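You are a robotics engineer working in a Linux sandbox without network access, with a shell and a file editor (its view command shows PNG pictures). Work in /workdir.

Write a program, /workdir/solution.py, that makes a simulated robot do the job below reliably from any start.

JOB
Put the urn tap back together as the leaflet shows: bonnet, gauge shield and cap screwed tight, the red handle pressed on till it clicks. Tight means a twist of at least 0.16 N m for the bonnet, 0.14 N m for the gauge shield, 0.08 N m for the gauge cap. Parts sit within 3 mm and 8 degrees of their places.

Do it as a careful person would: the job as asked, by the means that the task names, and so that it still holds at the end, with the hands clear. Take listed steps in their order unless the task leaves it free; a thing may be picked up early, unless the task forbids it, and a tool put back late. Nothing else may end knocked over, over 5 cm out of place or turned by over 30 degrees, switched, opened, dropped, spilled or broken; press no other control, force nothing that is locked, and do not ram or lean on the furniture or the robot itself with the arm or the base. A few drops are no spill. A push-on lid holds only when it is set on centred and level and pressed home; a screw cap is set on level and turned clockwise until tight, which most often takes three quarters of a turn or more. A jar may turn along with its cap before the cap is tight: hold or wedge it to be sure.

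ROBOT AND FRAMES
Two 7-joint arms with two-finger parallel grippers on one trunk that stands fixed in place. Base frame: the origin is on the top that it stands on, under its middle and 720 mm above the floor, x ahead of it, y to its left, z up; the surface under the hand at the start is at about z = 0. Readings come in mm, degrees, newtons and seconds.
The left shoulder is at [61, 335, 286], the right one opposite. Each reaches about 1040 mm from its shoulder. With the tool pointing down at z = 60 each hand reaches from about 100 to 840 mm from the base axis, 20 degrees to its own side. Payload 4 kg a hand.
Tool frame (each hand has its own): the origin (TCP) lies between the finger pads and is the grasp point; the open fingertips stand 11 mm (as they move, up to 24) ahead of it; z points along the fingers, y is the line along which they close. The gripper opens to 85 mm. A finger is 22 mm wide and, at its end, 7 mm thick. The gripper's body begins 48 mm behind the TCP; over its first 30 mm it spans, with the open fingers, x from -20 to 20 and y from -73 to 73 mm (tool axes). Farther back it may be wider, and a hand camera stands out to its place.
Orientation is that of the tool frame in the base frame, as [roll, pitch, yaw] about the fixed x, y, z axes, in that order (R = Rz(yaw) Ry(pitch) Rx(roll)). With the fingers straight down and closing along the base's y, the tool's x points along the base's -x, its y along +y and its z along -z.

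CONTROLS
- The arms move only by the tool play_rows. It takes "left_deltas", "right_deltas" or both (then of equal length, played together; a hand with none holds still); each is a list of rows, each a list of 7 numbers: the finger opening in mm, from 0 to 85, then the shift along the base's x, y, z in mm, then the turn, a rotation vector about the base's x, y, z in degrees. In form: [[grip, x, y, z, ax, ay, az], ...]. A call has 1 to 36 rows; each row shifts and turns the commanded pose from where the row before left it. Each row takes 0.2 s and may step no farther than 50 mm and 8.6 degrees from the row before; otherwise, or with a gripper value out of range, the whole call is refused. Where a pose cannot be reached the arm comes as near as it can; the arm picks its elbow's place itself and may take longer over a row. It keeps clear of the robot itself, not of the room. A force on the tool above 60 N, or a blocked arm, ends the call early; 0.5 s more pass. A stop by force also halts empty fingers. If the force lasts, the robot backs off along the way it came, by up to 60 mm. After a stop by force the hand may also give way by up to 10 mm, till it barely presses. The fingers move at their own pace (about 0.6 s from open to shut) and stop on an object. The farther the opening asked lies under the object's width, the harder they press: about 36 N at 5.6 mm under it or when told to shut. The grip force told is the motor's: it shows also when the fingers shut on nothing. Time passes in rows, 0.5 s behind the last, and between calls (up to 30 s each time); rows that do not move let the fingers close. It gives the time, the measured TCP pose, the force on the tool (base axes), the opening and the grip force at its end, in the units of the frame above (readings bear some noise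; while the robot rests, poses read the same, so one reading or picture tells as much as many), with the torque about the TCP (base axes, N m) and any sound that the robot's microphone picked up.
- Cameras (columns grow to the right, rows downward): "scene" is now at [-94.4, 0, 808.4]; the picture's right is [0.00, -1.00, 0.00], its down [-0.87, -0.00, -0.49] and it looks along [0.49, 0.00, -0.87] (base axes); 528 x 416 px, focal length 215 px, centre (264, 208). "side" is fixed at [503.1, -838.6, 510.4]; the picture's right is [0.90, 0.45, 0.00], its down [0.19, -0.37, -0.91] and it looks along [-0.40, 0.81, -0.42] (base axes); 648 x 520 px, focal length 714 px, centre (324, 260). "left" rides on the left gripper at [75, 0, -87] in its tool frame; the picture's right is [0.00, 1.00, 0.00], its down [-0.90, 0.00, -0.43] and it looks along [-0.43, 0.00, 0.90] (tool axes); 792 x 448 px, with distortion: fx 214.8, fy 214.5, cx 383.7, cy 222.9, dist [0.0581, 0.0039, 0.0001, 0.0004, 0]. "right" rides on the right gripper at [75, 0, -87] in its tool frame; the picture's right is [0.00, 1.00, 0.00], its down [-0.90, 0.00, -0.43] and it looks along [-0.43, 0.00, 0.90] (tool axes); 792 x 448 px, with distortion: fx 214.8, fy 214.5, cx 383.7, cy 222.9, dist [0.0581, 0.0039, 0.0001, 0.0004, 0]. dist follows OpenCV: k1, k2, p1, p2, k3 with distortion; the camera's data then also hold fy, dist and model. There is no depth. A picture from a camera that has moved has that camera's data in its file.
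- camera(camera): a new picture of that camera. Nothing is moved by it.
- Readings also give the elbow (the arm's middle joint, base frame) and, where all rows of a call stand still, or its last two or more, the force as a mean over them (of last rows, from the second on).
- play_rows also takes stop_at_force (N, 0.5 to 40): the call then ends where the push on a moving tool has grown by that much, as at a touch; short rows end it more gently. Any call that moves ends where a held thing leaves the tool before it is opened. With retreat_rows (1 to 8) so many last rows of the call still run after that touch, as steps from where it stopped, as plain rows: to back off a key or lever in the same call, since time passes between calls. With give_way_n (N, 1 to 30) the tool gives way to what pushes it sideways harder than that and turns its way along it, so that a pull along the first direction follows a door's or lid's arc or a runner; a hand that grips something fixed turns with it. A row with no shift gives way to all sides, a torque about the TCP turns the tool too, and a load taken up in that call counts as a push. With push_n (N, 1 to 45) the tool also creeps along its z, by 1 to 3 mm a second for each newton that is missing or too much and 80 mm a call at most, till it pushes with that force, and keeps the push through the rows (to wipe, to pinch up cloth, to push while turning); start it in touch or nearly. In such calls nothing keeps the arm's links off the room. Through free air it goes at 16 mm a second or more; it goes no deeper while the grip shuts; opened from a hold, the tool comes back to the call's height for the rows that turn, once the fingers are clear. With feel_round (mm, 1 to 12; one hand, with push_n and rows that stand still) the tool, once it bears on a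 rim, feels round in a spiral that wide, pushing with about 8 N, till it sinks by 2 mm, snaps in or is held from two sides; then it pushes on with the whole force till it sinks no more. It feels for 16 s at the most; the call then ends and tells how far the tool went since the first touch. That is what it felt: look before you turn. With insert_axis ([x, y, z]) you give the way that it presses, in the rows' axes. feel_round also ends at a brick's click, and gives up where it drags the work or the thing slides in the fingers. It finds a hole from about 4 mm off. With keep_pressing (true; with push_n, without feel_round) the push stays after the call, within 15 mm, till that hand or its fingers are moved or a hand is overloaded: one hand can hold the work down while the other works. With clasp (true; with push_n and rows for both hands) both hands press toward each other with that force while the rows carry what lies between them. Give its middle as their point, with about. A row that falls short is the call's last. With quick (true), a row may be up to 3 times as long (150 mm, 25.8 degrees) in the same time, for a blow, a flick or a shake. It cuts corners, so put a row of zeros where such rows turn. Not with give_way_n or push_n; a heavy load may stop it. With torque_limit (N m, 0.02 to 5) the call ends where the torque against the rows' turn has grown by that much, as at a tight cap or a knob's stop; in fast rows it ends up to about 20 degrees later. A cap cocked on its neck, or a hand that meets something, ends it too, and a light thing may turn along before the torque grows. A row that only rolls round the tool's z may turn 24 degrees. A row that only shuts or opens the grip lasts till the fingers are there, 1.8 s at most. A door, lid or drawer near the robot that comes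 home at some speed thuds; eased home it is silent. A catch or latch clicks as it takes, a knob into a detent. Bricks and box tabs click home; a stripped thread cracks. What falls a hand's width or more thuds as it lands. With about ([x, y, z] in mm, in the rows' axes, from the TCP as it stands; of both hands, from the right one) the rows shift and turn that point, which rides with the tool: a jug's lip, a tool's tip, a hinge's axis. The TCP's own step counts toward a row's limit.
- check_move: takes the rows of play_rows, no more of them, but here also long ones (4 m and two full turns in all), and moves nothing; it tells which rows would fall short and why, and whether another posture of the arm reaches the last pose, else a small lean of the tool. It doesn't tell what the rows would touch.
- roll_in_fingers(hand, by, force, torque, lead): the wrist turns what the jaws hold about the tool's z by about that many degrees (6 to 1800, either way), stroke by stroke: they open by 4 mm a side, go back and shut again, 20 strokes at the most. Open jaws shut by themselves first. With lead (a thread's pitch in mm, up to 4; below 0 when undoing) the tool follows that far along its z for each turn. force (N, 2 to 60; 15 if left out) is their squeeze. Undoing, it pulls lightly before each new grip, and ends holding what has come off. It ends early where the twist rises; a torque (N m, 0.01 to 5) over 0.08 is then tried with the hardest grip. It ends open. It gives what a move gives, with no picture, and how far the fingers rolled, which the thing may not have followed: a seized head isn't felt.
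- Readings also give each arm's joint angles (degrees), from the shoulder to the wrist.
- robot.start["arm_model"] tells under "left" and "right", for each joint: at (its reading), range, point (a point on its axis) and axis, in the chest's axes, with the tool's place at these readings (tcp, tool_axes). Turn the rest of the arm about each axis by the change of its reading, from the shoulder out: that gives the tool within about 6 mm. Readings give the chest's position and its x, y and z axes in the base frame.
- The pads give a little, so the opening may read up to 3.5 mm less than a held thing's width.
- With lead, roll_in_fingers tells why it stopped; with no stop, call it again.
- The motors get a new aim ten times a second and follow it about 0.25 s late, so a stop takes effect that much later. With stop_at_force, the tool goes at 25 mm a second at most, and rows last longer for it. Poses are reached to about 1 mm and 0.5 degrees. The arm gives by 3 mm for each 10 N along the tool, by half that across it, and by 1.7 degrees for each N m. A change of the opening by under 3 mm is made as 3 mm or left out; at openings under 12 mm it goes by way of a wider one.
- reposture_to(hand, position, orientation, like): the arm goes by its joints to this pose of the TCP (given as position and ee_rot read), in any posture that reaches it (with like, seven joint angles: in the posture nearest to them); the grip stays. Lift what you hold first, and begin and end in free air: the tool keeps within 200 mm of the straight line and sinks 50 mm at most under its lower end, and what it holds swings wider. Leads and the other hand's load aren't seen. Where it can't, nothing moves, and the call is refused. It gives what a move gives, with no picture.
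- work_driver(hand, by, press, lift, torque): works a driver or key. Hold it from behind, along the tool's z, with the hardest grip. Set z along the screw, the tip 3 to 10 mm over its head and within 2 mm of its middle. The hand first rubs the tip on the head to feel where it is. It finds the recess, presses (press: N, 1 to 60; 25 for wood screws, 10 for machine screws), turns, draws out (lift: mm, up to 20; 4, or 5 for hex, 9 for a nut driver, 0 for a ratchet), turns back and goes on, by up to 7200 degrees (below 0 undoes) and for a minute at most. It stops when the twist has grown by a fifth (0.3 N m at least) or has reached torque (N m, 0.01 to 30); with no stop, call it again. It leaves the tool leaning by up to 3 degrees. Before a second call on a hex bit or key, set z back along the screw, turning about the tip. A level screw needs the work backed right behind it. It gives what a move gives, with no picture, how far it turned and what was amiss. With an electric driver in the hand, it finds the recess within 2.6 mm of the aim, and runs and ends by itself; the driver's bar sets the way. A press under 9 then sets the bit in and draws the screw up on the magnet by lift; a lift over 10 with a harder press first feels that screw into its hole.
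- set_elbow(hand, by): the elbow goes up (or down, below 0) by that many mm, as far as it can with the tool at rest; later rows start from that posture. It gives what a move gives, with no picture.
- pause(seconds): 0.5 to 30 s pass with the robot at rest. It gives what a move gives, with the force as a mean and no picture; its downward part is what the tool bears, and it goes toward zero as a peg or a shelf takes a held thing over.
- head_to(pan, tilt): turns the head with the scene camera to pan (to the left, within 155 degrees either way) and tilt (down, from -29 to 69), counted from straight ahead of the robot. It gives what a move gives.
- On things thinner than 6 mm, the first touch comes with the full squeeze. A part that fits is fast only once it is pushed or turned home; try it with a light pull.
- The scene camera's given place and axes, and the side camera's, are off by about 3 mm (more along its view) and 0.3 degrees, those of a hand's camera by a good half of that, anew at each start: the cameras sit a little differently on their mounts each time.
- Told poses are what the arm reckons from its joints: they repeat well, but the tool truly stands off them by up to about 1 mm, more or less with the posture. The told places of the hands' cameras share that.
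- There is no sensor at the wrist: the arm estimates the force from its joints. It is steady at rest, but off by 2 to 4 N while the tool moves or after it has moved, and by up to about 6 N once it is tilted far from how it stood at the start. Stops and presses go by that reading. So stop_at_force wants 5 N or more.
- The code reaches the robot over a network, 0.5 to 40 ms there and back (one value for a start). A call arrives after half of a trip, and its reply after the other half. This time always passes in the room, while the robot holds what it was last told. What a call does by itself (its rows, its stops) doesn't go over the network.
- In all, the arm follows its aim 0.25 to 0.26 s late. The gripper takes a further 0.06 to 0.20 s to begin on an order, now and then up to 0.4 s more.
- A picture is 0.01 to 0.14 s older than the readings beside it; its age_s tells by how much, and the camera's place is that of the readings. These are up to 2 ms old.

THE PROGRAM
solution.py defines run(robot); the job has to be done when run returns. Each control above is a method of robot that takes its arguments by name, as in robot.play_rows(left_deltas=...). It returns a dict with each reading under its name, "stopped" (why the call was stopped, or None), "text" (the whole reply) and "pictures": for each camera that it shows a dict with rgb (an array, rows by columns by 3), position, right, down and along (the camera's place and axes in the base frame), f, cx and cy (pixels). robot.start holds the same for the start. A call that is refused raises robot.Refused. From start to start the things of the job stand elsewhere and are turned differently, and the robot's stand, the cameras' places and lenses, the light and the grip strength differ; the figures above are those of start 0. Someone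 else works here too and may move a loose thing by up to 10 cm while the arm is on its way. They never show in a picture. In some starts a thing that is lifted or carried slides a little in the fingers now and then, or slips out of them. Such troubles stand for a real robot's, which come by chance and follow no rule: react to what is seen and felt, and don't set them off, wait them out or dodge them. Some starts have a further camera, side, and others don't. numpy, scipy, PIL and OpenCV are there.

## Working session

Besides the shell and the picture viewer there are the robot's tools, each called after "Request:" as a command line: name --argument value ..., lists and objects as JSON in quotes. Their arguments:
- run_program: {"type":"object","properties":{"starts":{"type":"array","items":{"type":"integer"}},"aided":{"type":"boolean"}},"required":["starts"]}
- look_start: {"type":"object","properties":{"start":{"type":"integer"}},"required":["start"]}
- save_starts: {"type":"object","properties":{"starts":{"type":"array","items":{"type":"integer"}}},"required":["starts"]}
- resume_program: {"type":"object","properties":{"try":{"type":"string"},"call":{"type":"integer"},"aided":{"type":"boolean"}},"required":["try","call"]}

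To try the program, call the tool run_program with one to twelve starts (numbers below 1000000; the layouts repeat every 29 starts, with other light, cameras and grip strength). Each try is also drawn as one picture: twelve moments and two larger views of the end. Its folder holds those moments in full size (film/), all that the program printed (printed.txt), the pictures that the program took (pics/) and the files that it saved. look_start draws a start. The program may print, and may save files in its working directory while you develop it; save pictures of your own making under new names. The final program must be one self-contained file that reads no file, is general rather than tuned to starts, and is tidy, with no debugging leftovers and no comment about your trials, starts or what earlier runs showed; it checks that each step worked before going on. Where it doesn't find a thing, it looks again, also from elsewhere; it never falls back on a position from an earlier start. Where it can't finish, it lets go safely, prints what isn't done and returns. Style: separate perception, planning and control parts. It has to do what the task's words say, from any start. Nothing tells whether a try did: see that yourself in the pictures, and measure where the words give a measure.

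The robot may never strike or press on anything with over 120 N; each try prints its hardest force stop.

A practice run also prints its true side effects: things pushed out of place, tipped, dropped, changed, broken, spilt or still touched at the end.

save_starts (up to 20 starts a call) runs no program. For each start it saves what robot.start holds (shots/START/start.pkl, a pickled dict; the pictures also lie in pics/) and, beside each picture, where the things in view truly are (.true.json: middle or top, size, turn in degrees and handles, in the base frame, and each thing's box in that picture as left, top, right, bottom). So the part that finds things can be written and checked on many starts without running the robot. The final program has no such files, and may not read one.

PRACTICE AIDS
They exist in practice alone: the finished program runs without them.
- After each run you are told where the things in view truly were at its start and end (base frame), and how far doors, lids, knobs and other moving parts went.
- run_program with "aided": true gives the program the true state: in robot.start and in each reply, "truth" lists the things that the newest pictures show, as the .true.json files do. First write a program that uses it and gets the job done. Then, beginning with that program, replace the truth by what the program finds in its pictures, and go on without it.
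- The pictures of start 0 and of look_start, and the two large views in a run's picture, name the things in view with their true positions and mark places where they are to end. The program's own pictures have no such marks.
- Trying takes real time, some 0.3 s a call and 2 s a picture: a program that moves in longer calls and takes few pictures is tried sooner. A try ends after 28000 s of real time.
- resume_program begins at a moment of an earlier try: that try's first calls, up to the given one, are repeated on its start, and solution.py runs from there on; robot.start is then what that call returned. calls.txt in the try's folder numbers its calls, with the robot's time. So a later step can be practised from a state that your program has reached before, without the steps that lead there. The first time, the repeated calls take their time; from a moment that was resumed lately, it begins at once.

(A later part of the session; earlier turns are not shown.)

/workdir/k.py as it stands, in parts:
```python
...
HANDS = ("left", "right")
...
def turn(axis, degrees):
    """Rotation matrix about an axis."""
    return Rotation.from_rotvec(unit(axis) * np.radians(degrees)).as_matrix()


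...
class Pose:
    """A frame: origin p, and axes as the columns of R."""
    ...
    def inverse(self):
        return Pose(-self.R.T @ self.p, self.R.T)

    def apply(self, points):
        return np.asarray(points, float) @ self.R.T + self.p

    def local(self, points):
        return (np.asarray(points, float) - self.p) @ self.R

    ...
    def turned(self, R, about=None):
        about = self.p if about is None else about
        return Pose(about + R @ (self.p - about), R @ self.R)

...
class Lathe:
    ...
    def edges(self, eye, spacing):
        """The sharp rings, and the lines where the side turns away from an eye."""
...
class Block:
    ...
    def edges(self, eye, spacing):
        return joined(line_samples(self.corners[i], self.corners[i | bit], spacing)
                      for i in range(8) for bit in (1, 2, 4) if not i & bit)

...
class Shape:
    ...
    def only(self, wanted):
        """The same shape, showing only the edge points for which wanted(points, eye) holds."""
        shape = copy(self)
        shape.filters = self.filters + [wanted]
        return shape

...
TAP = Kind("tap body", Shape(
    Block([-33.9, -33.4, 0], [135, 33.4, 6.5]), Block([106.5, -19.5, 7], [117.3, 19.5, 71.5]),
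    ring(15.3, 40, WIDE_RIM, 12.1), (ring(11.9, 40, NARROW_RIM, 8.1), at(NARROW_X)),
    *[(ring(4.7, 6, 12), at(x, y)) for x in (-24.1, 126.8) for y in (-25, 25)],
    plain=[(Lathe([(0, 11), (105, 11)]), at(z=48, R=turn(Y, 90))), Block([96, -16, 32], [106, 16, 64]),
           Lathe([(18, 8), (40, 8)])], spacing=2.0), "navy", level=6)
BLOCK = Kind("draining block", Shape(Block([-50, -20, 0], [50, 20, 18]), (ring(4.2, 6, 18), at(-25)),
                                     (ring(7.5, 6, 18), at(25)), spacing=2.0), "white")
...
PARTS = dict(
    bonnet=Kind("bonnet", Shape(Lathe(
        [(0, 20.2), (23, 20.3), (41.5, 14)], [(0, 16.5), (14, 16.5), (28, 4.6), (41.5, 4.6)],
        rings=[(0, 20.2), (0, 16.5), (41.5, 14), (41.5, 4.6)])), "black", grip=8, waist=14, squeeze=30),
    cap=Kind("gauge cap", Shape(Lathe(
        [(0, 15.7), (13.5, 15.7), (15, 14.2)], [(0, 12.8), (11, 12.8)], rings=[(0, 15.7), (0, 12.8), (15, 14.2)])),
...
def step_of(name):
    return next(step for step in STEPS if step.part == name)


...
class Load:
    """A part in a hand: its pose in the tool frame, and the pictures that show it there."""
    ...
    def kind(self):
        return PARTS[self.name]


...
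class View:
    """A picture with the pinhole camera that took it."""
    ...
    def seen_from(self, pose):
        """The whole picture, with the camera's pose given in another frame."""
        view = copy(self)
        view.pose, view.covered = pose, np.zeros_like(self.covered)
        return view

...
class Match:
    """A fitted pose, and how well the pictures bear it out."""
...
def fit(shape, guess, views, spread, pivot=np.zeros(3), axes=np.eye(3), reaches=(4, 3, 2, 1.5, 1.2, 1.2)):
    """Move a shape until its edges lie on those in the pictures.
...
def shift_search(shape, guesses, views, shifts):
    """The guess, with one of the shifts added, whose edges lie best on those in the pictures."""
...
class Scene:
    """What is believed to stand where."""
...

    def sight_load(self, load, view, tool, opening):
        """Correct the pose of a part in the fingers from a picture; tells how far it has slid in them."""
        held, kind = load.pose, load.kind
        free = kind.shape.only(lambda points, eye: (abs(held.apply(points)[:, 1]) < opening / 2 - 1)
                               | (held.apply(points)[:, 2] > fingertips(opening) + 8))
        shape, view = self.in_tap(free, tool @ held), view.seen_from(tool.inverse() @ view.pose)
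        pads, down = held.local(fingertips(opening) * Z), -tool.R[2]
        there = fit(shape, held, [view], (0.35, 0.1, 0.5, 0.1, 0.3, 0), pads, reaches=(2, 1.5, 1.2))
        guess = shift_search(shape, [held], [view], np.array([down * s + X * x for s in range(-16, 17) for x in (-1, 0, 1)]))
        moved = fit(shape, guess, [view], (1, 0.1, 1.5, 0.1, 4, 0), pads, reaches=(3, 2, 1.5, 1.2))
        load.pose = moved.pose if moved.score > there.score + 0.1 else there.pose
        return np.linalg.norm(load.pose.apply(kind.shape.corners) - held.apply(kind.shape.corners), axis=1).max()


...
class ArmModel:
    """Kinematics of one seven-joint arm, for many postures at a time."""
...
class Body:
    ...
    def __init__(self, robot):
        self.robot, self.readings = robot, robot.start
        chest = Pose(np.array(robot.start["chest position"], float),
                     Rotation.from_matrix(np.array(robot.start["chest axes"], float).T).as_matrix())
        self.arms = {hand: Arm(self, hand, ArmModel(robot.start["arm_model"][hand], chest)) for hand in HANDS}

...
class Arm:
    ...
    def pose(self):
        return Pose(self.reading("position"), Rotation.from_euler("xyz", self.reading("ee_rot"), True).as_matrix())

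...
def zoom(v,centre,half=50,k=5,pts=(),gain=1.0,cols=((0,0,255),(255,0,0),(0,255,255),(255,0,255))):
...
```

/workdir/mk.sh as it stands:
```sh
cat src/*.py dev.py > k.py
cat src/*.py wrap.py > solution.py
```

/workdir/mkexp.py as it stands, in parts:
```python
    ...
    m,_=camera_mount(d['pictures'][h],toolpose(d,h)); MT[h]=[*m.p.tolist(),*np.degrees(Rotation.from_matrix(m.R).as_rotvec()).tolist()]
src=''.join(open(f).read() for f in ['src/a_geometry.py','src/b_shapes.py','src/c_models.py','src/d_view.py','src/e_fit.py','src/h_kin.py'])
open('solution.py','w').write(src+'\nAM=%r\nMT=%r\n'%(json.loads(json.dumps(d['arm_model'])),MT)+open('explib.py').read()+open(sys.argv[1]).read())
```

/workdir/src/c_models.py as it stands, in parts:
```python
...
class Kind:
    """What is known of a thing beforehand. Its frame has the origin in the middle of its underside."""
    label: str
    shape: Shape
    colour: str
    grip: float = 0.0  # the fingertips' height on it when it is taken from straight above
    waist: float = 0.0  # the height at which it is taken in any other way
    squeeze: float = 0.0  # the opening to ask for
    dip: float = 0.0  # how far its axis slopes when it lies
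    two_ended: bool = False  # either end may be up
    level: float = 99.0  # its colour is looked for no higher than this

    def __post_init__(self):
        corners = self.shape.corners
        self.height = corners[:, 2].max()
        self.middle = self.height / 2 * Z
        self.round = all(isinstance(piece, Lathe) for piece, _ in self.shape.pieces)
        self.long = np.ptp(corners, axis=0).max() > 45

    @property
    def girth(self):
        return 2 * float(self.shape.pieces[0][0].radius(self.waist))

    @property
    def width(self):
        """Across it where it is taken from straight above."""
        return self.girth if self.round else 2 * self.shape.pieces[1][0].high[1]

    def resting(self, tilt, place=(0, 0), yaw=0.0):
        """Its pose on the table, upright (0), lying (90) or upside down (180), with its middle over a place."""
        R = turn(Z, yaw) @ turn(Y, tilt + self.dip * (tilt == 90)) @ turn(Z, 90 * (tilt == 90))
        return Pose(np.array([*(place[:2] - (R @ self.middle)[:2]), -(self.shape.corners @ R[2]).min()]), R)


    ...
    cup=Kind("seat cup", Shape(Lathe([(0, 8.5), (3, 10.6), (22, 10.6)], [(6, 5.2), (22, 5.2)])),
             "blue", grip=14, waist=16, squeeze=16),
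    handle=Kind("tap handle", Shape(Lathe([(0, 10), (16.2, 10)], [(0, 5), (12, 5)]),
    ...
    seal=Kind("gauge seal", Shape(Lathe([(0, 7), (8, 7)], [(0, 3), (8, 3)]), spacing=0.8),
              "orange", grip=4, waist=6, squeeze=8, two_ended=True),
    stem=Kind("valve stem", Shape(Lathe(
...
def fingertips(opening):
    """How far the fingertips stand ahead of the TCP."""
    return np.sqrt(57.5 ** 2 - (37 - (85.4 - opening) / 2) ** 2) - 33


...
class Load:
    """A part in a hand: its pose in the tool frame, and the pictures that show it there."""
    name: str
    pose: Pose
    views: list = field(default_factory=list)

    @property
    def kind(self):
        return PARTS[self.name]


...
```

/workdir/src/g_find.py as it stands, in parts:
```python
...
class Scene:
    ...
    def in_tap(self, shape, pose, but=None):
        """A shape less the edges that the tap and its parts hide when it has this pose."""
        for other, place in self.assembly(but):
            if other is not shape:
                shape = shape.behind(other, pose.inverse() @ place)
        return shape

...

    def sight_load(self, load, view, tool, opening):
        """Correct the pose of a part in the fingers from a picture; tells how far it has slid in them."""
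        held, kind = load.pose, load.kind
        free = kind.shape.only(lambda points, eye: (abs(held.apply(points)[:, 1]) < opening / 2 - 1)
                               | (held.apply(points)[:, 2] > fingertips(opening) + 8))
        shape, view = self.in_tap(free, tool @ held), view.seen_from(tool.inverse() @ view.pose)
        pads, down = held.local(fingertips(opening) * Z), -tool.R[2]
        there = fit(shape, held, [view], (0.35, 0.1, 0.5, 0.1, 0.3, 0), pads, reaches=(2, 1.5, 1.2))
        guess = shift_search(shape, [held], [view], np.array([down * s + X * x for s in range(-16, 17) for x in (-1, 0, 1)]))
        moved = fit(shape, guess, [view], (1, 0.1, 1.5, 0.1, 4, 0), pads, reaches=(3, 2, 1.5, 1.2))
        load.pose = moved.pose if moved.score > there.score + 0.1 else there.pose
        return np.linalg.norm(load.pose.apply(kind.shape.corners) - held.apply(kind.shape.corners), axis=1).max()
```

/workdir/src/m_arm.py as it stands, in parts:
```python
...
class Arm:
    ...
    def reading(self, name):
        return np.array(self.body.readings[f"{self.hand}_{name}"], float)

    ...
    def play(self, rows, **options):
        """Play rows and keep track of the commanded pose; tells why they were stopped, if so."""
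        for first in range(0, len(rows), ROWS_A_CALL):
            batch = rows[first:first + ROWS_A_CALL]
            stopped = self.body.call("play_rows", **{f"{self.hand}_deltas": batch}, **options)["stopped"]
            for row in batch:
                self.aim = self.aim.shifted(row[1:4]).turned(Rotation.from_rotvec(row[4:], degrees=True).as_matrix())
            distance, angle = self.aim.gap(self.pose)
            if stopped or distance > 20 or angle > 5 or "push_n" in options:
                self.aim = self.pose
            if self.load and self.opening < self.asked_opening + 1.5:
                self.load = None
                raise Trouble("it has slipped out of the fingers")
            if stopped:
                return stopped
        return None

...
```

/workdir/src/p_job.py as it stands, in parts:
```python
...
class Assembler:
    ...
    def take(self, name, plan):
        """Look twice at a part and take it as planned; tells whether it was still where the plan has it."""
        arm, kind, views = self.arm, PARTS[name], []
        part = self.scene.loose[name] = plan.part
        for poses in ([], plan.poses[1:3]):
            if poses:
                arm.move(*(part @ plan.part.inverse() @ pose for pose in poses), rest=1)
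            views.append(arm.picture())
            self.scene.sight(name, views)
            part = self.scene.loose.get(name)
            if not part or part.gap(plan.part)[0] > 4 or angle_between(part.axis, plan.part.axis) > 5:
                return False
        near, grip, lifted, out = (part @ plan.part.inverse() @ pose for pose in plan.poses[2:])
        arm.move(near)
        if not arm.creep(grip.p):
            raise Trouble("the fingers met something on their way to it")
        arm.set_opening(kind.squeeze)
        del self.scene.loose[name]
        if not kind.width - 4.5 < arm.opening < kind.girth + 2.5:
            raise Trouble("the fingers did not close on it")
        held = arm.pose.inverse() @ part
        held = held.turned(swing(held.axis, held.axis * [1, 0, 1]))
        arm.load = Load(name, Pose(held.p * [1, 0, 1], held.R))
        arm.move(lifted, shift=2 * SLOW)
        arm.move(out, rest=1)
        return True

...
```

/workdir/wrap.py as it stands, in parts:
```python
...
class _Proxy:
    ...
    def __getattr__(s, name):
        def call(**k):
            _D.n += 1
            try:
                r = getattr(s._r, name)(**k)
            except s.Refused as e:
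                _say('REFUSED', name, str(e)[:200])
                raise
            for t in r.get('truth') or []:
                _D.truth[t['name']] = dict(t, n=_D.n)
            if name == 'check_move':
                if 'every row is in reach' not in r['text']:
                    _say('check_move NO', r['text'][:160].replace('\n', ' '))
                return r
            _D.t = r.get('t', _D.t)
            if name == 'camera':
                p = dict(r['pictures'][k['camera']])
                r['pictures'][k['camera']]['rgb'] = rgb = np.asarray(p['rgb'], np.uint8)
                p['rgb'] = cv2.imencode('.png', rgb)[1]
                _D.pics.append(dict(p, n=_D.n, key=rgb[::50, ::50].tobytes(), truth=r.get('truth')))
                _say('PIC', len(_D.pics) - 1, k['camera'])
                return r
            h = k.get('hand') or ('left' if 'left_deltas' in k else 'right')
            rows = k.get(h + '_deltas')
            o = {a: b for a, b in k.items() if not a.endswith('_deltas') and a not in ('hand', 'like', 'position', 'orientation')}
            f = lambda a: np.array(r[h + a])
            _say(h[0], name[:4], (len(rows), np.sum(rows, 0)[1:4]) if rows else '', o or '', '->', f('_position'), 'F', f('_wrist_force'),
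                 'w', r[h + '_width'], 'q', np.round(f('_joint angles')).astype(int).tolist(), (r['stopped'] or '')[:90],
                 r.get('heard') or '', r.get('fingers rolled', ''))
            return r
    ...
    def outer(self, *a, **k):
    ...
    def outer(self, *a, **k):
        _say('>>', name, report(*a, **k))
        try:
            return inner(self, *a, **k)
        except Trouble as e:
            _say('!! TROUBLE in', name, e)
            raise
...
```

```bash
cd /workdir && sed -n '150,187p;218,226p' runs/026_start0/trace.txt | cut -c1-330; grep -h "grip\|slid" runs/00[5-9]*/printed.txt runs/01*/printed.txt 2>/dev/null | cut -c1-200 | head -40
```

```text
      bonnet [179.6 -99.1  21.1] tilt 0 yaw -0 TRUE [179.0, -99.0, 21.0] tilt 0 (n136)
      cap [ 247.6 -179.4    7.9] tilt 0 yaw -0 TRUE [247.0, -179.0, 8.0] tilt 0 (n136)
      cup [ 322.9 -169.6   10.7] tilt 0 yaw 0 TRUE [323.0, -170.0, 11.0] tilt 0 (n136)
      handle [218.2  78.7   8.9] tilt 99 yaw -16 TRUE [218.0, 79.0, 9.0] tilt 99 (n136)
      seal [ 193.4 -164.6    4.2] tilt 0 yaw -0 TRUE [194.0, -164.0, 4.0] tilt 0 (n136)
      stem [199.9 213.9  26.2] tilt 0 yaw -0 TRUE [200.0, 214.0, 26.0] tilt 0 (n136)
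      tube [283.7 137.9  54.1] tilt 0 yaw -91 TRUE [284.0, 138.0, 54.0] tilt 0 (n136)
      shield [403.5 322.3  13.7] tilt 93 yaw -157 TRUE [403.0, 322.0, 14.0] tilt 93 (n136)
      spring [ 99.7 -91.7   8. ] tilt 0 yaw -0 TRUE [101.0, -91.0, 8.0] tilt 0 (n136)
137  220.4 l play (1, array([0., 0., 0.]))  -> [300.8 673.8 331.6] F [ 0.5  1.7 -0.4] w 35.6 q [-39, 15, 21, 85, -6, 81, 6]   
139  228.2 l play (36, array([ -42.8, -806. ,    0. ]))  -> [ 257.7 -132.5  331.3] F [ 0.6  1.3 -0.1] w 35.6 q [57, 28, -18, 66, 9, 87, -44]   
140  232.2 l play (17, array([   0.,   -0., -232.]))  -> [ 258.  -132.6   99.2] F [0.4 0.7 1.2] w 35.6 q [58, 40, -15, 91, 13, 51, -48]   
140  232.2 >> take left cost 0.8 lean 0
141  232.2 PIC 26 left
141  232.2 E12 SIGHT 0.2s cup [ 323.1 -170.2   11.4] tilt 0 yaw 0 TRUE [323.0, -170.0, 11.0] tilt 0 (n141)
142  234.6 l play (8, array([ 65.1, -38.2, -14.4]))  -> [ 322.5 -170.7   85.3] F [0.5 1.  1.6] w 35.6 q [54, 48, -16, 77, 14, 57, -43]   
143  234.6 PIC 27 left
143  234.6 E13 SIGHT 0.2s cup [ 323.  -170.3   11.5] tilt 0 yaw 0 TRUE [323.0, -170.0, 11.0] tilt 0 (n143)
144  235.5 l play (1, array([-0.1, -0.1,  0.2]))  -> [ 322.5 -170.7   85.5] F [0.4 1.  1.6] w 35.6 q [54, 48, -16, 77, 14, 57, -43]   
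145  237.7 l play (8, array([  0.3,   0.2, -23.3])) {'stop_at_force': 6.0} -> [ 322.8 -170.9   61.8] F [-1.1  0.6  1.8] w 35.6 q [54, 50, -15, 78, 15, 54, -43]   
146  239.0 l play (4, array([  0.1,   0.4, -11.4])) {'stop_at_force': 6.0} -> [ 322.6 -170.2   50.6] F [-1.2 -0.1  1.4] w 35.6 q [54, 51, -15, 79, 15, 52, -43]   
147  240.0 l play (2, array([ 0.3, -0.1, -5.9])) {'stop_at_force': 6.0} -> [ 322.6 -170.8   45. ] F [-1.1  0.9  1.3] w 35.6 q [54, 52, -15, 79, 15, 52, -43]   
148  240.9 l play (2, array([ 0.3,  0.4, -3.2])) {'stop_at_force': 6.0} -> [ 323.5 -169.7   41.7] F [-1.   0.7  1.1] w 35.6 q [54, 52, -15, 79, 15, 51, -43]   
149  241.6 l play (1, array([-0.4, -0.5, -2.9])) {'stop_at_force': 6.0} -> [ 323.5 -170.3   38.7] F [-1.   0.4  1.8] w 35.6 q [54, 52, -14, 79, 15, 51, -43]   
150  242.8 l play (1, array([0., 0., 0.]))  -> [ 323.4 -170.4   39.1] F [-1.   0.6  2.1] w 17.3 q [54, 52, -14, 79, 15, 51, -43]   
151  243.5 l play (1, array([-0.6, -0.3,  5.7]))  -> [ 321.9 -171.3   44.6] F [ 0.2  0.5 -1. ] w 17.6 q [54, 52, -15, 79, 15, 52, -43]   
152  244.8 l play (4, array([ 0.,  0., 45.]))  -> [ 322.3 -171.2   89.5] F [ 0.4  0.9 -0.3] w 17.6 q [54, 48, -15, 77, 14, 57, -42]   
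153  244.8 PIC 28 left
153  244.8 E14 SIGHT_LOAD 0.0s cup slid 0.3 held [-0.7 -0.  38.6] ax [ -0.   -0.  -57.3] | [ 321.8 -170.8   61.9] tilt 0 yaw -0 TRUE [322.0, -170.0, 62.0] tilt 0 (n153)
155  246.8 l play (5, array([ 0.,  0., 75.]))  -> [ 322.8 -171.   164.7] F [-0.8  0.9 -0.2] w 17.6 q [54, 43, -16, 72, 12, 67, -41]   
156  249.4 l play (10, array([-93.8, 258.6,   0. ]))  -> [228.1  87.8 164.5] F [-0.8 -1.4 -0.5] w 17.6 q [31, 12, -28, 125, 9, 44, -4]   
157  250.5 l play (3, array([ -0. ,   0. , -23.4]))  -> [228.7  87.4 141.5] F [-1.5  0.4  1.4] w 17.6 q [33, 16, -27, 127, 12, 40, -7]   
157  250.5 >> lower 
158  250.5 PIC 29 left
159  252.5 l play (7, array([ 36.7, -65.4,   0. ]))  -> [265.   22.1 141.3] F [-1.9  2.9 -0.2] w 17.6 q [37, 24, -25, 114, 14, 45, -10]   
160  252.5 PIC 30 left
160  252.5 E15 SIGHT_LOAD 0.0s cup slid 3.0 held [-2.   0.  40.8] ax [ -1.   -0.  -57.3] | [264.   24.2 111.5] tilt 1 yaw -31 TRUE [265.0, 23.0, 113.0] tilt 0 (n160)
160  252.5 !! TROUBLE in lower it has slid in the fingers
184  278.7 l play (4, array([  0.1,  -0.4, -11.4])) {'stop_at_force': 6.0} -> [171.  -22.4  51.2] F [0.6 0.  0.7] w 35.3 q [58, 35, -20, 120, 24, 29, -35]   
185  279.8 l play (3, array([ 0.3, -0.3, -6.3])) {'stop_at_force': 6.0} -> [171.  -23.3  44.6] F [1.2 0.  0.4] w 35.3 q [58, 36, -20, 120, 24, 28, -36]   
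186  280.6 l play (1, array([ 0.3,  0.4, -2.8])) {'stop_at_force': 6.0} -> [172.1 -23.1  42.4] F [ 1.1  0.5 -0.3] w 35.3 q [58, 36, -19, 120, 24, 28, -36]   
187  281.5 l play (2, array([-0.6,  0.3, -3.5])) {'stop_at_force': 6.0} -> [170.9 -23.   38.6] F [ 1.4  0.4 -0.2] w 35.3 q [59, 36, -19, 120, 25, 27, -36]   
188  283.2 l play (1, array([0., 0., 0.]))  -> [171.2 -22.8  38.1] F [1.4 0.1 0.2] w 18.4 q [59, 36, -19, 120, 25, 27, -36] stopped in row 1 (left hand): the held thing left the tool; the commanded pose is now the   
189  284.6 l play (1, array([0.2, 0.1, 4.7]))  -> [170.8 -22.3  43. ] F [ 0.8 -0.1 -2. ] w 14.0 q [58, 36, -19, 120, 24, 28, -36]   
189  284.6 !! TROUBLE in take it has slipped out of the fingers
189  284.6 !! TROUBLE in assemble it has slipped out of the fingers
189  284.6 >> recover 
grip 85 | t 155.9 [249.9, 59.9, 249.9] [-179.9, 0.1, -90.2] F [-0.8, 1.3, 0.8] M [-0.21, -0.1, 0.01] w 85.3 0.1 q [53, 7, -2, 110, 0, 63, 35]  
grip 60 | t 157.1 [249.9, 59.9, 249.9] [-179.9, 0.1, -90.2] F [-0.8, 1.3, 0.7] M [-0.22, -0.11, 0.01] w 60.5 0.0 q [53, 7, -2, 110, 0, 63, 35]  
grip 40 | t 158.4 [249.9, 59.9, 249.8] [-179.9, 0.1, -90.2] F [-0.9, 1.3, 0.7] M [-0.21, -0.12, 0.04] w 40.3 0.2 q [53, 7, -2, 110, 0, 63, 35]  
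grip 30 | t 159.4 [249.9, 59.9, 249.8] [-179.9, 0.1, -90.2] F [-0.9, 1.3, 0.7] M [-0.23, -0.11, 0.03] w 30.2 0.1 q [53, 7, -2, 110, 0, 63, 35]  
grip 20 | t 160.4 [250.0, 59.9, 249.8] [-179.9, 0.1, -90.2] F [-0.9, 1.3, 0.8] M [-0.22, -0.11, 0.03] w 20.5 0.1 q [53, 7, -2, 110, 0, 63, 35]  
grip 10 | t 161.4 [250.0, 59.9, 249.8] [-179.9, 0.1, -90.2] F [-0.9, 1.2, 0.7] M [-0.21, -0.12, 0.02] w 10.4 0.1 q [53, 7, -2, 110, 0, 63, 35]  
grip 0 | t 162.5 [250.0, 59.9, 249.7] [-179.9, 0.1, -90.2] F [-0.9, 1.3, 0.7] M [-0.2, -0.11, 0.03] w 0.0 26.3 q [53, 7, -2, 110, 0, 63, 35]  
grip 85 | t 163.9 [250.0, 59.8, 249.7] [-179.9, 0.1, -90.2] F [-0.9, 1.4, 0.8] M [-0.25, -0.12, 0.0] w 85.0 0.0 q [53, 7, -2, 110, 0, 63, 35]  
grip 19 | t 30.7 [ 170.6 -282.8  165.2] F [0.  1.  0.9] M [-0.24, 0.05, 0.02] w 19.1 0.0 q [80, 50, 0, 56, 0, 75, -64]  {"left joints allow a turn about the tool's z of": [60.0, 0.0]}
grip 35 | t 45.1 [299.   48.7 222.1] F [-0.5 -0.7  0.5] M [0.04, -0.12, 0.12] w 35.3 0.1 q [38, 15, -15, 107, 5, 59, 35]  {"left joints allow a turn about the tool's z of": [210.0, -290.0]}
grip 19 | t 40.6 [ 189.  -318.7   34.3] F [-0.4 -0.1  0.7] M [-0.11, -0.07, 0.0] w 18.4 2.6 q [79, 63, 1, 51, -1, 65, -48]  
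grip 35 | t 53.1 [267.4  23.9  96.4] F [0.2 0.2 1.8] M [-0.09, -0.03, 0.11] w 35.3 0.0 q [44, 28, -16, 118, 12, 36, 22]  
grip 4 | t 75.3 [198.7 213.9  54.4] F [1.6 0.4 1. ] M [-0.11, 0.39, 0.13] w 7.9 29.7 q [80, 49, 8, 80, -7, 51, -70]  
grip 25 | t 86.2 [265.3  24.3 119.9] F [0.6 0.4 0.2] M [0.04, 0.15, 0.18] w 24.8 0.1 q [67, 28, 10, 110, -7, 44, -53]  {'heard': 'thud'}
grip 11 | t 104.4 [ 99.  -93.   29.2] F [-0.1  1.1  0.1] M [-0.12, 0.08, 0.08] w 14.8 19.8 q [81, 40, -5, 110, 6, 30, -60]  
grip 30 | t 116.2 [264.2  21.8 111.8] F [-0.4  0.8  1.1] M [-0.13, -0.02, 0.11] w 29.9 0.0 q [44, 26, -16, 117, 11, 39, 22]  
grip 30 | t 123.8 [ 177.9 -101.    33.5] F [-1.4  0.7  1.8] M [-0.08, -0.24, 0.03] w 40.3 32.7 q [71, 41, -4, 106, 5, 34, -49]  
grip 0 | t 77.2 [198.7 213.9  52.7] F [0.4 0.2 0.9] M [0.0, 0.15, 0.12] w 7.9 35.6 q [80, 49, 7, 80, -7, 51, -70]  
grip 0 | t 78.4 [199.2 214.   53.9] F [ 0.3 -0.6  0.1] M [0.15, 0.13, 0.02] w 7.9 35.5 q [80, 49, 7, 80, -7, 51, -70]  
grip 25 | t 93.0 [264.4  24.3 116.8] F [ 0.8 -0.2  0.5] M [0.0, 0.18, 0.12] w 24.8 0.1 q [67, 28, 10, 110, -7, 43, -53]  
grip 8 | t 114.2 [100.3 -91.5  28.4] F [0.6 0.8 0.9] M [-0.13, 0.05, 0.03] w 14.8 22.6 q [74, 41, -15, 110, 19, 31, 18]  
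grip 30 | t 127.0 [266.   23.8 111.7] F [0. 1. 0.] M [-0.1, 0.01, 0.05] w 29.9 0.0 q [48, 25, -10, 117, 7, 38, 27]  
grip 30 | t 140.9 [178.4 -99.   32.7] F [-0.6  0.2  1.7] M [-0.03, -0.16, 0.21] w 40.3 32.9 q [80, 40, 8, 107, -9, 33, -106]  
grip 52 | t 174.2 [265.9  22.5 101.2] F [0.4 0.6 0.3] M [-0.17, 0.08, 0.01] w 51.8 0.1 q [13, 47, -68, 116, 54, 57, 141]  
grip 30 | t 177.6 [265.8  22.5  98.7] F [-1.4 -0.4 -0.4] M [-0.01, -0.07, 0.03] w 40.7 35.6 q [87, 31, 43, 119, -32, 42, 67]  
grip 0 | t 254.3 [265.9  23.5  94.9] F [0.4 0.5 0.3] M [-0.05, 0.07, 0.07] w 40.7 35.9 q [34, 31, -31, 117, 25, 39, 43]  
grip 60 | t 264.1 [265.4  23.8  95. ] F [-2.   1.  -0.3] M [-0.19, -0.35, 0.0] w 59.8 0.1 q [30, 32, -36, 118, 30, 40, 59]  
grip 8 | t 262.5 [ 193.7 -164.8   26.2] F [-1.8  0.6  1.1] M [-0.08, -0.16, 0.11] w 11.9 19.9 q [64, 49, -18, 92, 20, 43, -21]  
grip 25 | t 270.9 [265.4 -45.4 116.4] F [-0.3  1.   0.9] M [-0.27, -0.1, 0.14] w 25.2 0.1 q [43, 33, -26, 105, 19, 46, 11]  
grip 10 | t 280.6 [283.4 138.9 104.6] F [-0.6  0.5  0.9] M [-0.2, -0.13, 0.12] w 14.0 20.6 q [21, 21, -24, 130, 16, 32, 33]  
grip 30 | t 290.7 [265.  -44.4 197. ] F [ 1.1 -0.8  0.9] M [0.08, 0.17, 0.08] w 29.9 0.0 q [38, 26, -33, 99, 16, 59, 14]  
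grip 8 | t 262.8 [ 194.2 -164.1   28.6] F [-1.3  0.6  0.7] M [-0.07, -0.17, 0.05] w 11.9 19.7 q [64, 48, -18, 92, 20, 43, -21]  
grip 25 | t 273.2 [264.2 -44.  112.4] F [-0.1 -0.7  0.4] M [0.11, 0.02, 0.03] w 25.2 0.0 q [43, 33, -26, 106, 20, 46, 11]  
grip 10 | t 283.9 [285.6 138.4 104.1] F [0.4 0.3 1.6] M [-0.02, 0.08, 0.09] w 14.0 21.3 q [21, 21, -24, 130, 16, 32, 33]  
grip 30 | t 300.6 [265.  -45.1 173.3] F [-1.   0.2  1.6] M [0.07, -0.16, 0.21] w 29.9 0.1 q [39, 28, -32, 101, 18, 56, 12]  
grip 0 | t 312.3 [404.3 322.1  26.9] F [-0.9  1.   1.5] M [-0.18, -0.12, 0.19] w 23.8 35.7 q [-1, 35, -3, 126, 5, 20, -28]  
grip 50 | t 320.5 [430.6 381.1  28.2] F [-1.2  0.9  0. ] M [-0.1, -0.24, 0.07] w 50.4 0.1 q [-28, 40, -28, 120, 39, 29, 60]  
grip 0 | t 329.0 [431.4 420.9  26.8] F [ 0.2 -0.4  0.8] M [-0.1, 0.01, 0.03] w 23.0 35.7 q [-69, 69, -50, 97, 11, 55, 114]  
grip 50 | t 339.2 [429.6 365.7  87.8] F [-0.9  0.7  1.8] M [-0.21, -0.13, 0.24] w 50.4 0.0 q [12, 48, -23, 112, 59, 74, 12]  
grip 0 | t 351.6 [430.7 379.4 100.5] F [-0.2  0.2  1. ] M [-0.04, 0.04, 0.16] w 23.0 35.9 q [-33, 31, -34, 116, 27, 40, 71]  
```

```bash
cd /workdir && cat > rec.py <<'EOF'
from k import *
class Rec:
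    def __init__(s,run,start=None):
        d=glob.glob(f'runs/{int(run):03d}_start{"*" if start is None else start}')[0]; s.dir=d
        s.__dict__.update(pickle.load(open(d+'/rec.pkl','rb')))
        st=s.start; chest=Pose(np.array(st["chest position"],float),Rotation.from_matrix(np.array(st["chest axes"],float).T).as_matrix())
        s.A={h:ArmModel(st['arm_model'][h],chest) for h in HANDS}; s.views={}
    def pic(s,i):
        p=dict(s.pics[i]); p['rgb']=cv2.imdecode(p['rgb'],1); return p
    def un(s,x):
        if isinstance(x,tuple):
            if x[0]=='view':
                if x[1] not in s.views: s.views[x[1]]=View(s.pic(x[1]))
                v=copy(s.views[x[1]]); v.pose=Pose(x[2],x[3]); v.covered=cv2.imdecode(x[4],0); v.index=x[1]; return v
            if x[0]=='pose': return Pose(x[1],x[2])
            if x[0]=='load': return Load(x[1],s.un(x[2]))
            if x[0]=='step': return step_of(x[1])
            if x[0]=='kind': return next(k for k in [TAP,BLOCK,*PARTS.values()] if k.label==x[1])
            if x[0]=='match': return Match(s.un(x[1]),x[2],0,x[3])
        if isinstance(x,list): return [s.un(a) for a in x]
        if isinstance(x,dict): return {a:s.un(b) for a,b in x.items()}
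        return x
    def event(s,i):
        e=s.events[i]; sc=Scene([s.A[h].foot for h in HANDS]); sc.__dict__.update(s.un(e['state']))
        for o in s.events[:i+1]:
            if 'maps' in o: sc.free,sc.clutter=o['maps'][0],o['maps'][1].astype(float)
        return sc,s.un(e['args']),e
def edgepts(shape,pose,v):
    p,_=shape.edges(pose.local(v.pose.p)); return pose.apply(p)
def truepose(name,e):
    t=e['truth'].get(PARTS[name].label); return t and np.array(t['centre'])
EOF
cat sheet.py; cat > t30.py <<'EOF'
from rec import *
R=Rec(26); ims=[]
for i in (3,4,6,7,8,14,15,16):
    sc,a,e=R.event(i)
    if e['what']!='sight_load': continue
    load,v,tool,op=a; sc.sight_load(load,v,tool,op); P=tool@load.pose
    ims.append(zoom(v,P.apply(load.kind.middle),(45,45),4,[edgepts(load.kind.shape,P,v)[::2]]))
cv2.imwrite('v/a.png',np.vstack([np.hstack(ims[:4]),np.hstack((ims[4:]+ims)[:4])]))
EOF
python3 t30.py
```

```text
import cv2,sys,numpy as np,pickle
def sheet(ims,cols,out):
    h=max(i.shape[0] for i in ims);w=max(i.shape[1] for i in ims)
    rows=(len(ims)+cols-1)//cols
    S=np.zeros((rows*h,cols*w,3),np.uint8)
    for k,i in enumerate(ims):
        S[k//cols*h:k//cols*h+i.shape[0],k%cols*w:k%cols*w+i.shape[1]]=i
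    cv2.imwrite(out,S)
if __name__=='__main__':
    sheet([cv2.imread(f'shots/{s}/pics/000_scene.png') for s in (1,2,3,9,10,24)],3,'v/a.png')
    sheet([cv2.imread(f'shots/{s}/pics/000_side.png') for s in (1,2,3,9,10,24)],3,'v/b.png')
```

View /workdir/v/a.png

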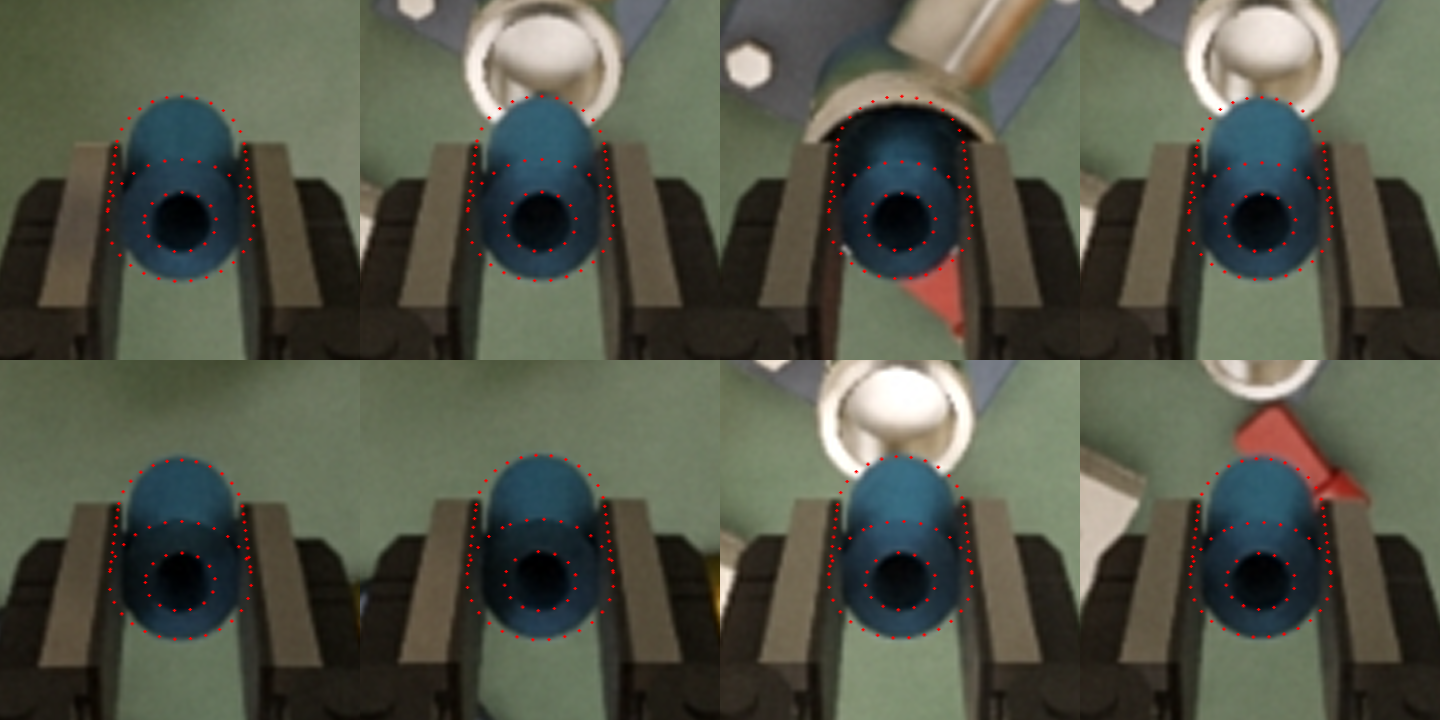

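```bash
cd /workdir && grep -n "" runs/026_start0/calls.txt | sed -n '44,50p'; cat > solution.py <<'EOF'
def run(robot):
    def p(rows, tag):
        r = robot.play_rows(left_deltas=rows)
        z = [t['centre'] for t in robot.camera(camera='left').get('truth', []) if t['name'] == 'seat cup']
        print(tag, r['left_width'], r['left_grasp_force'], z, (r['stopped'] or '')[:50])
    for g in (20, 19, 18, 17, 19, 18):
        p([[g, 0, 0, 0, 0, 0, 0]], f'shut {g}')
        p([[g, 0, 0, 15, 0, 0, 0]] * 3 + [[g, 0, 0, 0, 0, 0, 0]] * 3, ' up')
        p([[g, 0, 0, -15, 0, 0, 0]] * 2 + [[g, 0, 0, -3, 0, 0, 0]] * 5, ' down')
        robot.play_rows(left_deltas=[[35, 0, 0, 0, 0, 0, 0]])
EOF
```

```text
44:44 94.5 s play_rows
45:45 95.8 s play_rows
46:46 96.8 s play_rows
47:47 97.7 s play_rows
48:48 98.5 s play_rows
49:49 99.6 s play_rows
50:50 100.3 s play_rows
```

Request:
resume_program --try "runs/026_start0" --call 48 --aided true

```text
start 0: the program ran to its end; ended at 134 s after 42 calls; force stops 0; side effects: none; picture: runs/027_start0/film.png
truly, at the start (base frame, mm): seat cup middle [189.0, -318.0, 11.0], turned 25.0 degrees; valve stem middle [200.0, 214.0, 26.0], turned -23.0 degrees; valve spring middle [101.0, -91.0, 8.0], turned -131.0 degrees; gauge seal middle [194.0, -164.0, 4.0], turned -141.0 degrees; sight tube middle [284.0, 138.0, 54.0], turned -91.0 degrees; bonnet middle [179.0, -99.0, 21.0], turned -130.0 degrees; tap handle middle [218.0, 79.0, 9.0], turned 73.0 degrees; gauge shield middle [403.0, 322.0, 14.0], turned -158.0 degrees; gauge cap middle [247.0, -179.0, 8.0], turned 151.0 degrees; leaflet middle [489.0, -24.0, 133.0], turned -91.0 degrees; wash jet middle [303.0, -375.0, 17.0], turned -91.0 degrees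; spacer bush middle [371.0, -367.0, 8.0], turned -91.0 degrees; wash jet middle [258.0, -374.0, 17.0], turned -91.0 degrees; wash jet middle [302.0, -419.0, 17.0], turned -91.0 degrees; wash jet middle [257.0, -418.0, 17.0], turned -91.0 degrees; wash jet middle [213.0, -373.0, 17.0], turned -91.0 degrees
truly, at the end (base frame, mm): seat cup middle [189.0, -318.0, 11.0], turned 24.0 degrees; valve stem middle [200.0, 214.0, 26.0], turned -23.0 degrees; valve spring middle [101.0, -91.0, 8.0], turned -131.0 degrees; gauge seal middle [194.0, -164.0, 4.0], turned -141.0 degrees; sight tube middle [284.0, 138.0, 54.0], turned -91.0 degrees; bonnet middle [179.0, -99.0, 21.0], turned -130.0 degrees; tap handle middle [218.0, 79.0, 9.0], turned 73.0 degrees; gauge shield middle [403.0, 322.0, 14.0], turned -158.0 degrees; gauge cap middle [247.0, -179.0, 8.0], turned 151.0 degrees; wash jet middle [213.0, -373.0, 17.0], turned -91.0 degrees; wash jet middle [258.0, -374.0, 17.0], turned -91.0 degrees; wash jet middle [212.0, -417.0, 17.0], turned -91.0 degrees; jet block middle [258.0, -396.0, 8.0], turned -91.0 degrees; wash jet middle [257.0, -418.0, 17.0], turned -91.0 degrees; wash jet middle [303.0, -375.0, 17.0], turned -91.0 degrees; wash jet middle [302.0, -419.0, 17.0], turned -91.0 degrees
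shut 20 20.2 1.3 [[189.0, -318.0, 11.0]] 
 up 20.2 1.2 [[189.0, -318.0, 56.0]] 
 down 20.2 1.2 [[189.0, -318.0, 11.0]] 
shut 19 18.4 2.5 [[189.0, -318.0, 11.0]] 
 up 18.7 2.4 [[189.0, -318.0, 56.0]] 
 down 18.7 3.0 [[189.0, -318.0, 11.0]] 
shut 18 18.0 3.8 [[189.0, -319.0, 11.0]] 
 up 18.0 4.0 [[189.0, -318.0, 56.0]] 
 down 18.0 4.3 [[189.0, -318.0, 11.0]] 
shut 17 18.0 4.0 [[189.0, -318.0, 11.0]] 
 up 18.0 3.6 [[189.0, -318.0, 55.0]] 
 down 18.0 4.0 [[189.0, -318.0, 11.0]] 
shut 19 19.4 1.8 [[189.0, -318.0, 11.0]] 
 up 19.4 1.4 [[189.0, -318.0, 55.0]] 
 down 19.4 1.4 [[189.0, -319.0, 11.0]] 
shut 18 18.0 3.2 [[188.0, -318.0, 11.0]] 
 up 18.0 3.7 [[189.0, -318.0, 55.0]] 
 down 18.0 3.3 [[189.0, -318.0, 11.0]]
```

```bash
cd /workdir && python3 - <<'EOF'
import re
def sub(f,a,b,n=1):
    s=open(f).read(); assert s.count(a)>=1,(f,a); open(f,'w').write(s.replace(a,b) if n==0 else s.replace(a,b,n))
sub('src/c_models.py','"blue", grip=14, waist=16, squeeze=16)','"blue", grip=14, waist=16, squeeze=18.5, soft=True)')
sub('src/c_models.py','"orange", grip=4, waist=6, squeeze=8, two_ended=True)','"orange", grip=4, waist=6, squeeze=8, two_ended=True, soft=True)')
sub('src/c_models.py','''    two_ended: bool = False  # either end may be up
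''','''    two_ended: bool = False  # either end may be up
    soft: bool = False  # it gives between the fingers
''')
sub('src/c_models.py','''    """A part in a hand: its pose in the tool frame, and the pictures that show it there."""
    name: str
    pose: Pose
    views: list = field(default_factory=list)
''','''    """A part in a hand, with its pose in the tool frame."""
    name: str
    pose: Pose
''')
s=open('src/g_find.py').read()
i=s.index('    def sight_load(')
s=s[:i]+'''    def sight_load(self, load, view, tool, opening):
        """Correct the pose of a part in the fingers from a picture; tells how far it has slid in them."""
        held, kind = load.pose, load.kind

        def free(points, eye):
            aside, ahead = abs(held.apply(points)[:, 1]), held.apply(points)[:, 2] - fingertips(opening)
            return aside < 0.3 * opening if kind.soft else (aside < opening / 2 - 1) | (ahead > 8)

        shape, view = self.in_tap(kind.shape.only(free), tool @ held), view.seen_from(tool.inverse() @ view.pose)
        pads, down = fingertips(opening) * Z, -tool.R[2]
        there = fit(shape, held, [view], (0.2, 0.1, 0.2, 0.1, 0.2, 0), held.local(pads), reaches=(1.5, 1.2))
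        guesses = [held.turned(turn(Y, angle), pads) for angle in np.arange(-12, 13, 3 if kind.long else 6)]
        guess = shift_search(shape, guesses, [view], np.outer(np.arange(-16, 16.1, 0.5), down))
        moved = fit(shape, guess, [view], (0.2, 0.1, 1, 0.1, 2, 0), guess.local(pads), reaches=(2, 1.5, 1.2))
        if moved.score > there.score + 0.1:
            load.pose = moved.pose
        return np.linalg.norm(load.pose.apply(kind.shape.corners) - held.apply(kind.shape.corners), axis=1).max()
'''
open('src/g_find.py','w').write(s)
sub('src/m_arm.py','''            if self.load and self.opening < self.asked_opening + 1.5:''','''            if self.load and not self.holds:''')
sub('src/m_arm.py','''    @property
    def joints(self):''','''    @property
    def holds(self):
        """Whether there is something between the fingers."""
        return self.reading("grasp_force") > 0.7 and self.opening > 3

    @property
    def joints(self):''')
sub('src/p_job.py','if not kind.width - 4.5 < arm.opening < kind.girth + 2.5:','if not (arm.holds and kind.width - 5 < arm.opening < kind.girth + 2.5):')
sub('wrap.py',"'w', r[h + '_width'],","'w', r[h + '_width'], r[h + '_grasp_force'],")
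EOF
cat > ed.py <<'EOF'
def sub(f,a,b,n=1):
    f=f if '/' in f or f.endswith('.py') else __import__('glob').glob(f'src/{f}_*.py')[0]
    s=open(f).read(); assert s.count(a)>=1,(f,a); open(f,'w').write(s.replace(a,b) if n==0 else s.replace(a,b,n))
def between(f,a,b,new):
    """replace from the start of a up to (not including) b; b None = end of file"""
    f=__import__('glob').glob(f'src/{f}_*.py')[0]
    s=open(f).read(); i=s.index(a); j=s.index(b,i) if b else len(s); open(f,'w').write(s[:i]+new+s[j:])
EOF
sh mk.sh; python3 - <<'EOF'
from rec import *
R=Rec(26); first=None
for i,e in enumerate(R.events):
    if e['what']!='sight_load': continue
    sc,a,e=R.event(i); load,v,tool,op=a; load.pose=Pose(np.array([-.3,0,38.5]),load.pose.R)
    print(i,sc.sight_load(load,v,tool,op),load.pose.p)
EOF
```

```text
3 0.0 [-0.3  0.  38.5]
4 0.0 [-0.3  0.  38.5]
6 1.071990374650851 [ 0.2  -0.   39.12]
7 1.1537091074709123 [-0.46 -0.01 39.59]
8 1.2417834699106394 [-0.66 -0.01 39.54]
14 0.0 [-0.3  0.  38.5]
15 0.6339454462401729 [ 0.22 -0.01 38.52]
16 0.0 [-0.3  0.  38.5]
17 0.0 [-0.3  0.  38.5]
```

Request:
run_program --starts '[0]' --aided true

```text
start 0: the program ran to its end; ended at 602 s after 343 calls; force stops 1, the hardest at 60 N; side effects: tap handle is still touched; picture: runs/028_start0/film.png
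truly, at the start (base frame, mm): seat cup middle [189.0, -318.0, 11.0], turned 25.0 degrees; valve stem middle [200.0, 214.0, 26.0], turned -23.0 degrees; valve spring middle [101.0, -91.0, 8.0], turned -131.0 degrees; gauge seal middle [194.0, -164.0, 4.0], turned -141.0 degrees; sight tube middle [284.0, 138.0, 54.0], turned -91.0 degrees; bonnet middle [179.0, -99.0, 21.0], turned -130.0 degrees; tap handle middle [218.0, 79.0, 9.0], turned 73.0 degrees; gauge shield middle [403.0, 322.0, 14.0], turned -158.0 degrees; gauge cap middle [247.0, -179.0, 8.0], turned 151.0 degrees; leaflet middle [489.0, -24.0, 133.0], turned -91.0 degrees; wash jet middle [303.0, -375.0, 17.0], turned -91.0 degrees; spacer bush middle [371.0, -367.0, 8.0], turned -91.0 degrees; wash jet middle [258.0, -374.0, 17.0], turned -91.0 degrees; wash jet middle [302.0, -419.0, 17.0], turned -91.0 degrees; wash jet middle [257.0, -418.0, 17.0], turned -91.0 degrees; wash jet middle [213.0, -373.0, 17.0], turned -91.0 degrees
truly, at the end (base frame, mm): seat cup middle [266.0, 23.0, 69.0], turned 54.0 degrees; valve stem middle [293.0, 95.0, 7.0], turned -140.0 degrees; valve spring middle [297.0, 93.0, 7.0], turned -115.0 degrees; gauge seal middle [194.0, -164.0, 4.0], turned -141.0 degrees; sight tube middle [284.0, 138.0, 54.0], turned -91.0 degrees; bonnet middle [266.0, 24.0, 85.0], turned -162.0 degrees; tap handle middle [199.0, 129.0, 178.0], turned -150.0 degrees; gauge shield middle [403.0, 322.0, 14.0], turned -158.0 degrees; gauge cap middle [247.0, -179.0, 8.0], turned 151.0 degrees; draining block middle [284.0, 163.0, 9.0], turned -91.0 degrees; folded blue t-shirt middle [195.0, 578.0, 31.0], turned -89.0 degrees; leaflet middle [489.0, -24.0, 133.0], turned -91.0 degrees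; folded blue t-shirt middle [196.0, 569.0, 10.0], turned -92.0 degrees
tap handle: it does not click
n = self.begin(self.planner.set_downs(arm.hand, arm.aim, load, arm.opening, inserters))
  File "solution.py", line 1494, in begin
    self.follow(arm, legs)
    ~~~~~~~~~~~^^^^^^^^^^^
  File "solution.py", line 1471, in follow
    arm.move(*leg, shift=shift, rest=int(leg is legs[-1] or max(leg[-1].gap(legs[-1][-1])) < 0.5))
    ~~~~~~~~^^^^^^^^^^^^^^^^^^^^^^^^^^^^^^^^^^^^^^^^^^^^^^^^^^^^^^^^^^^^^^^^^^^^^^^^^^^^^^^^^^^^^^
  File "solution.py", line 1388, in move
    raise Trouble(stopped or "the hand fell short of where it was sent")
<run_path>.Trouble: the hand fell short of where it was sent

calls 343 t 602.1 cpu 30
```

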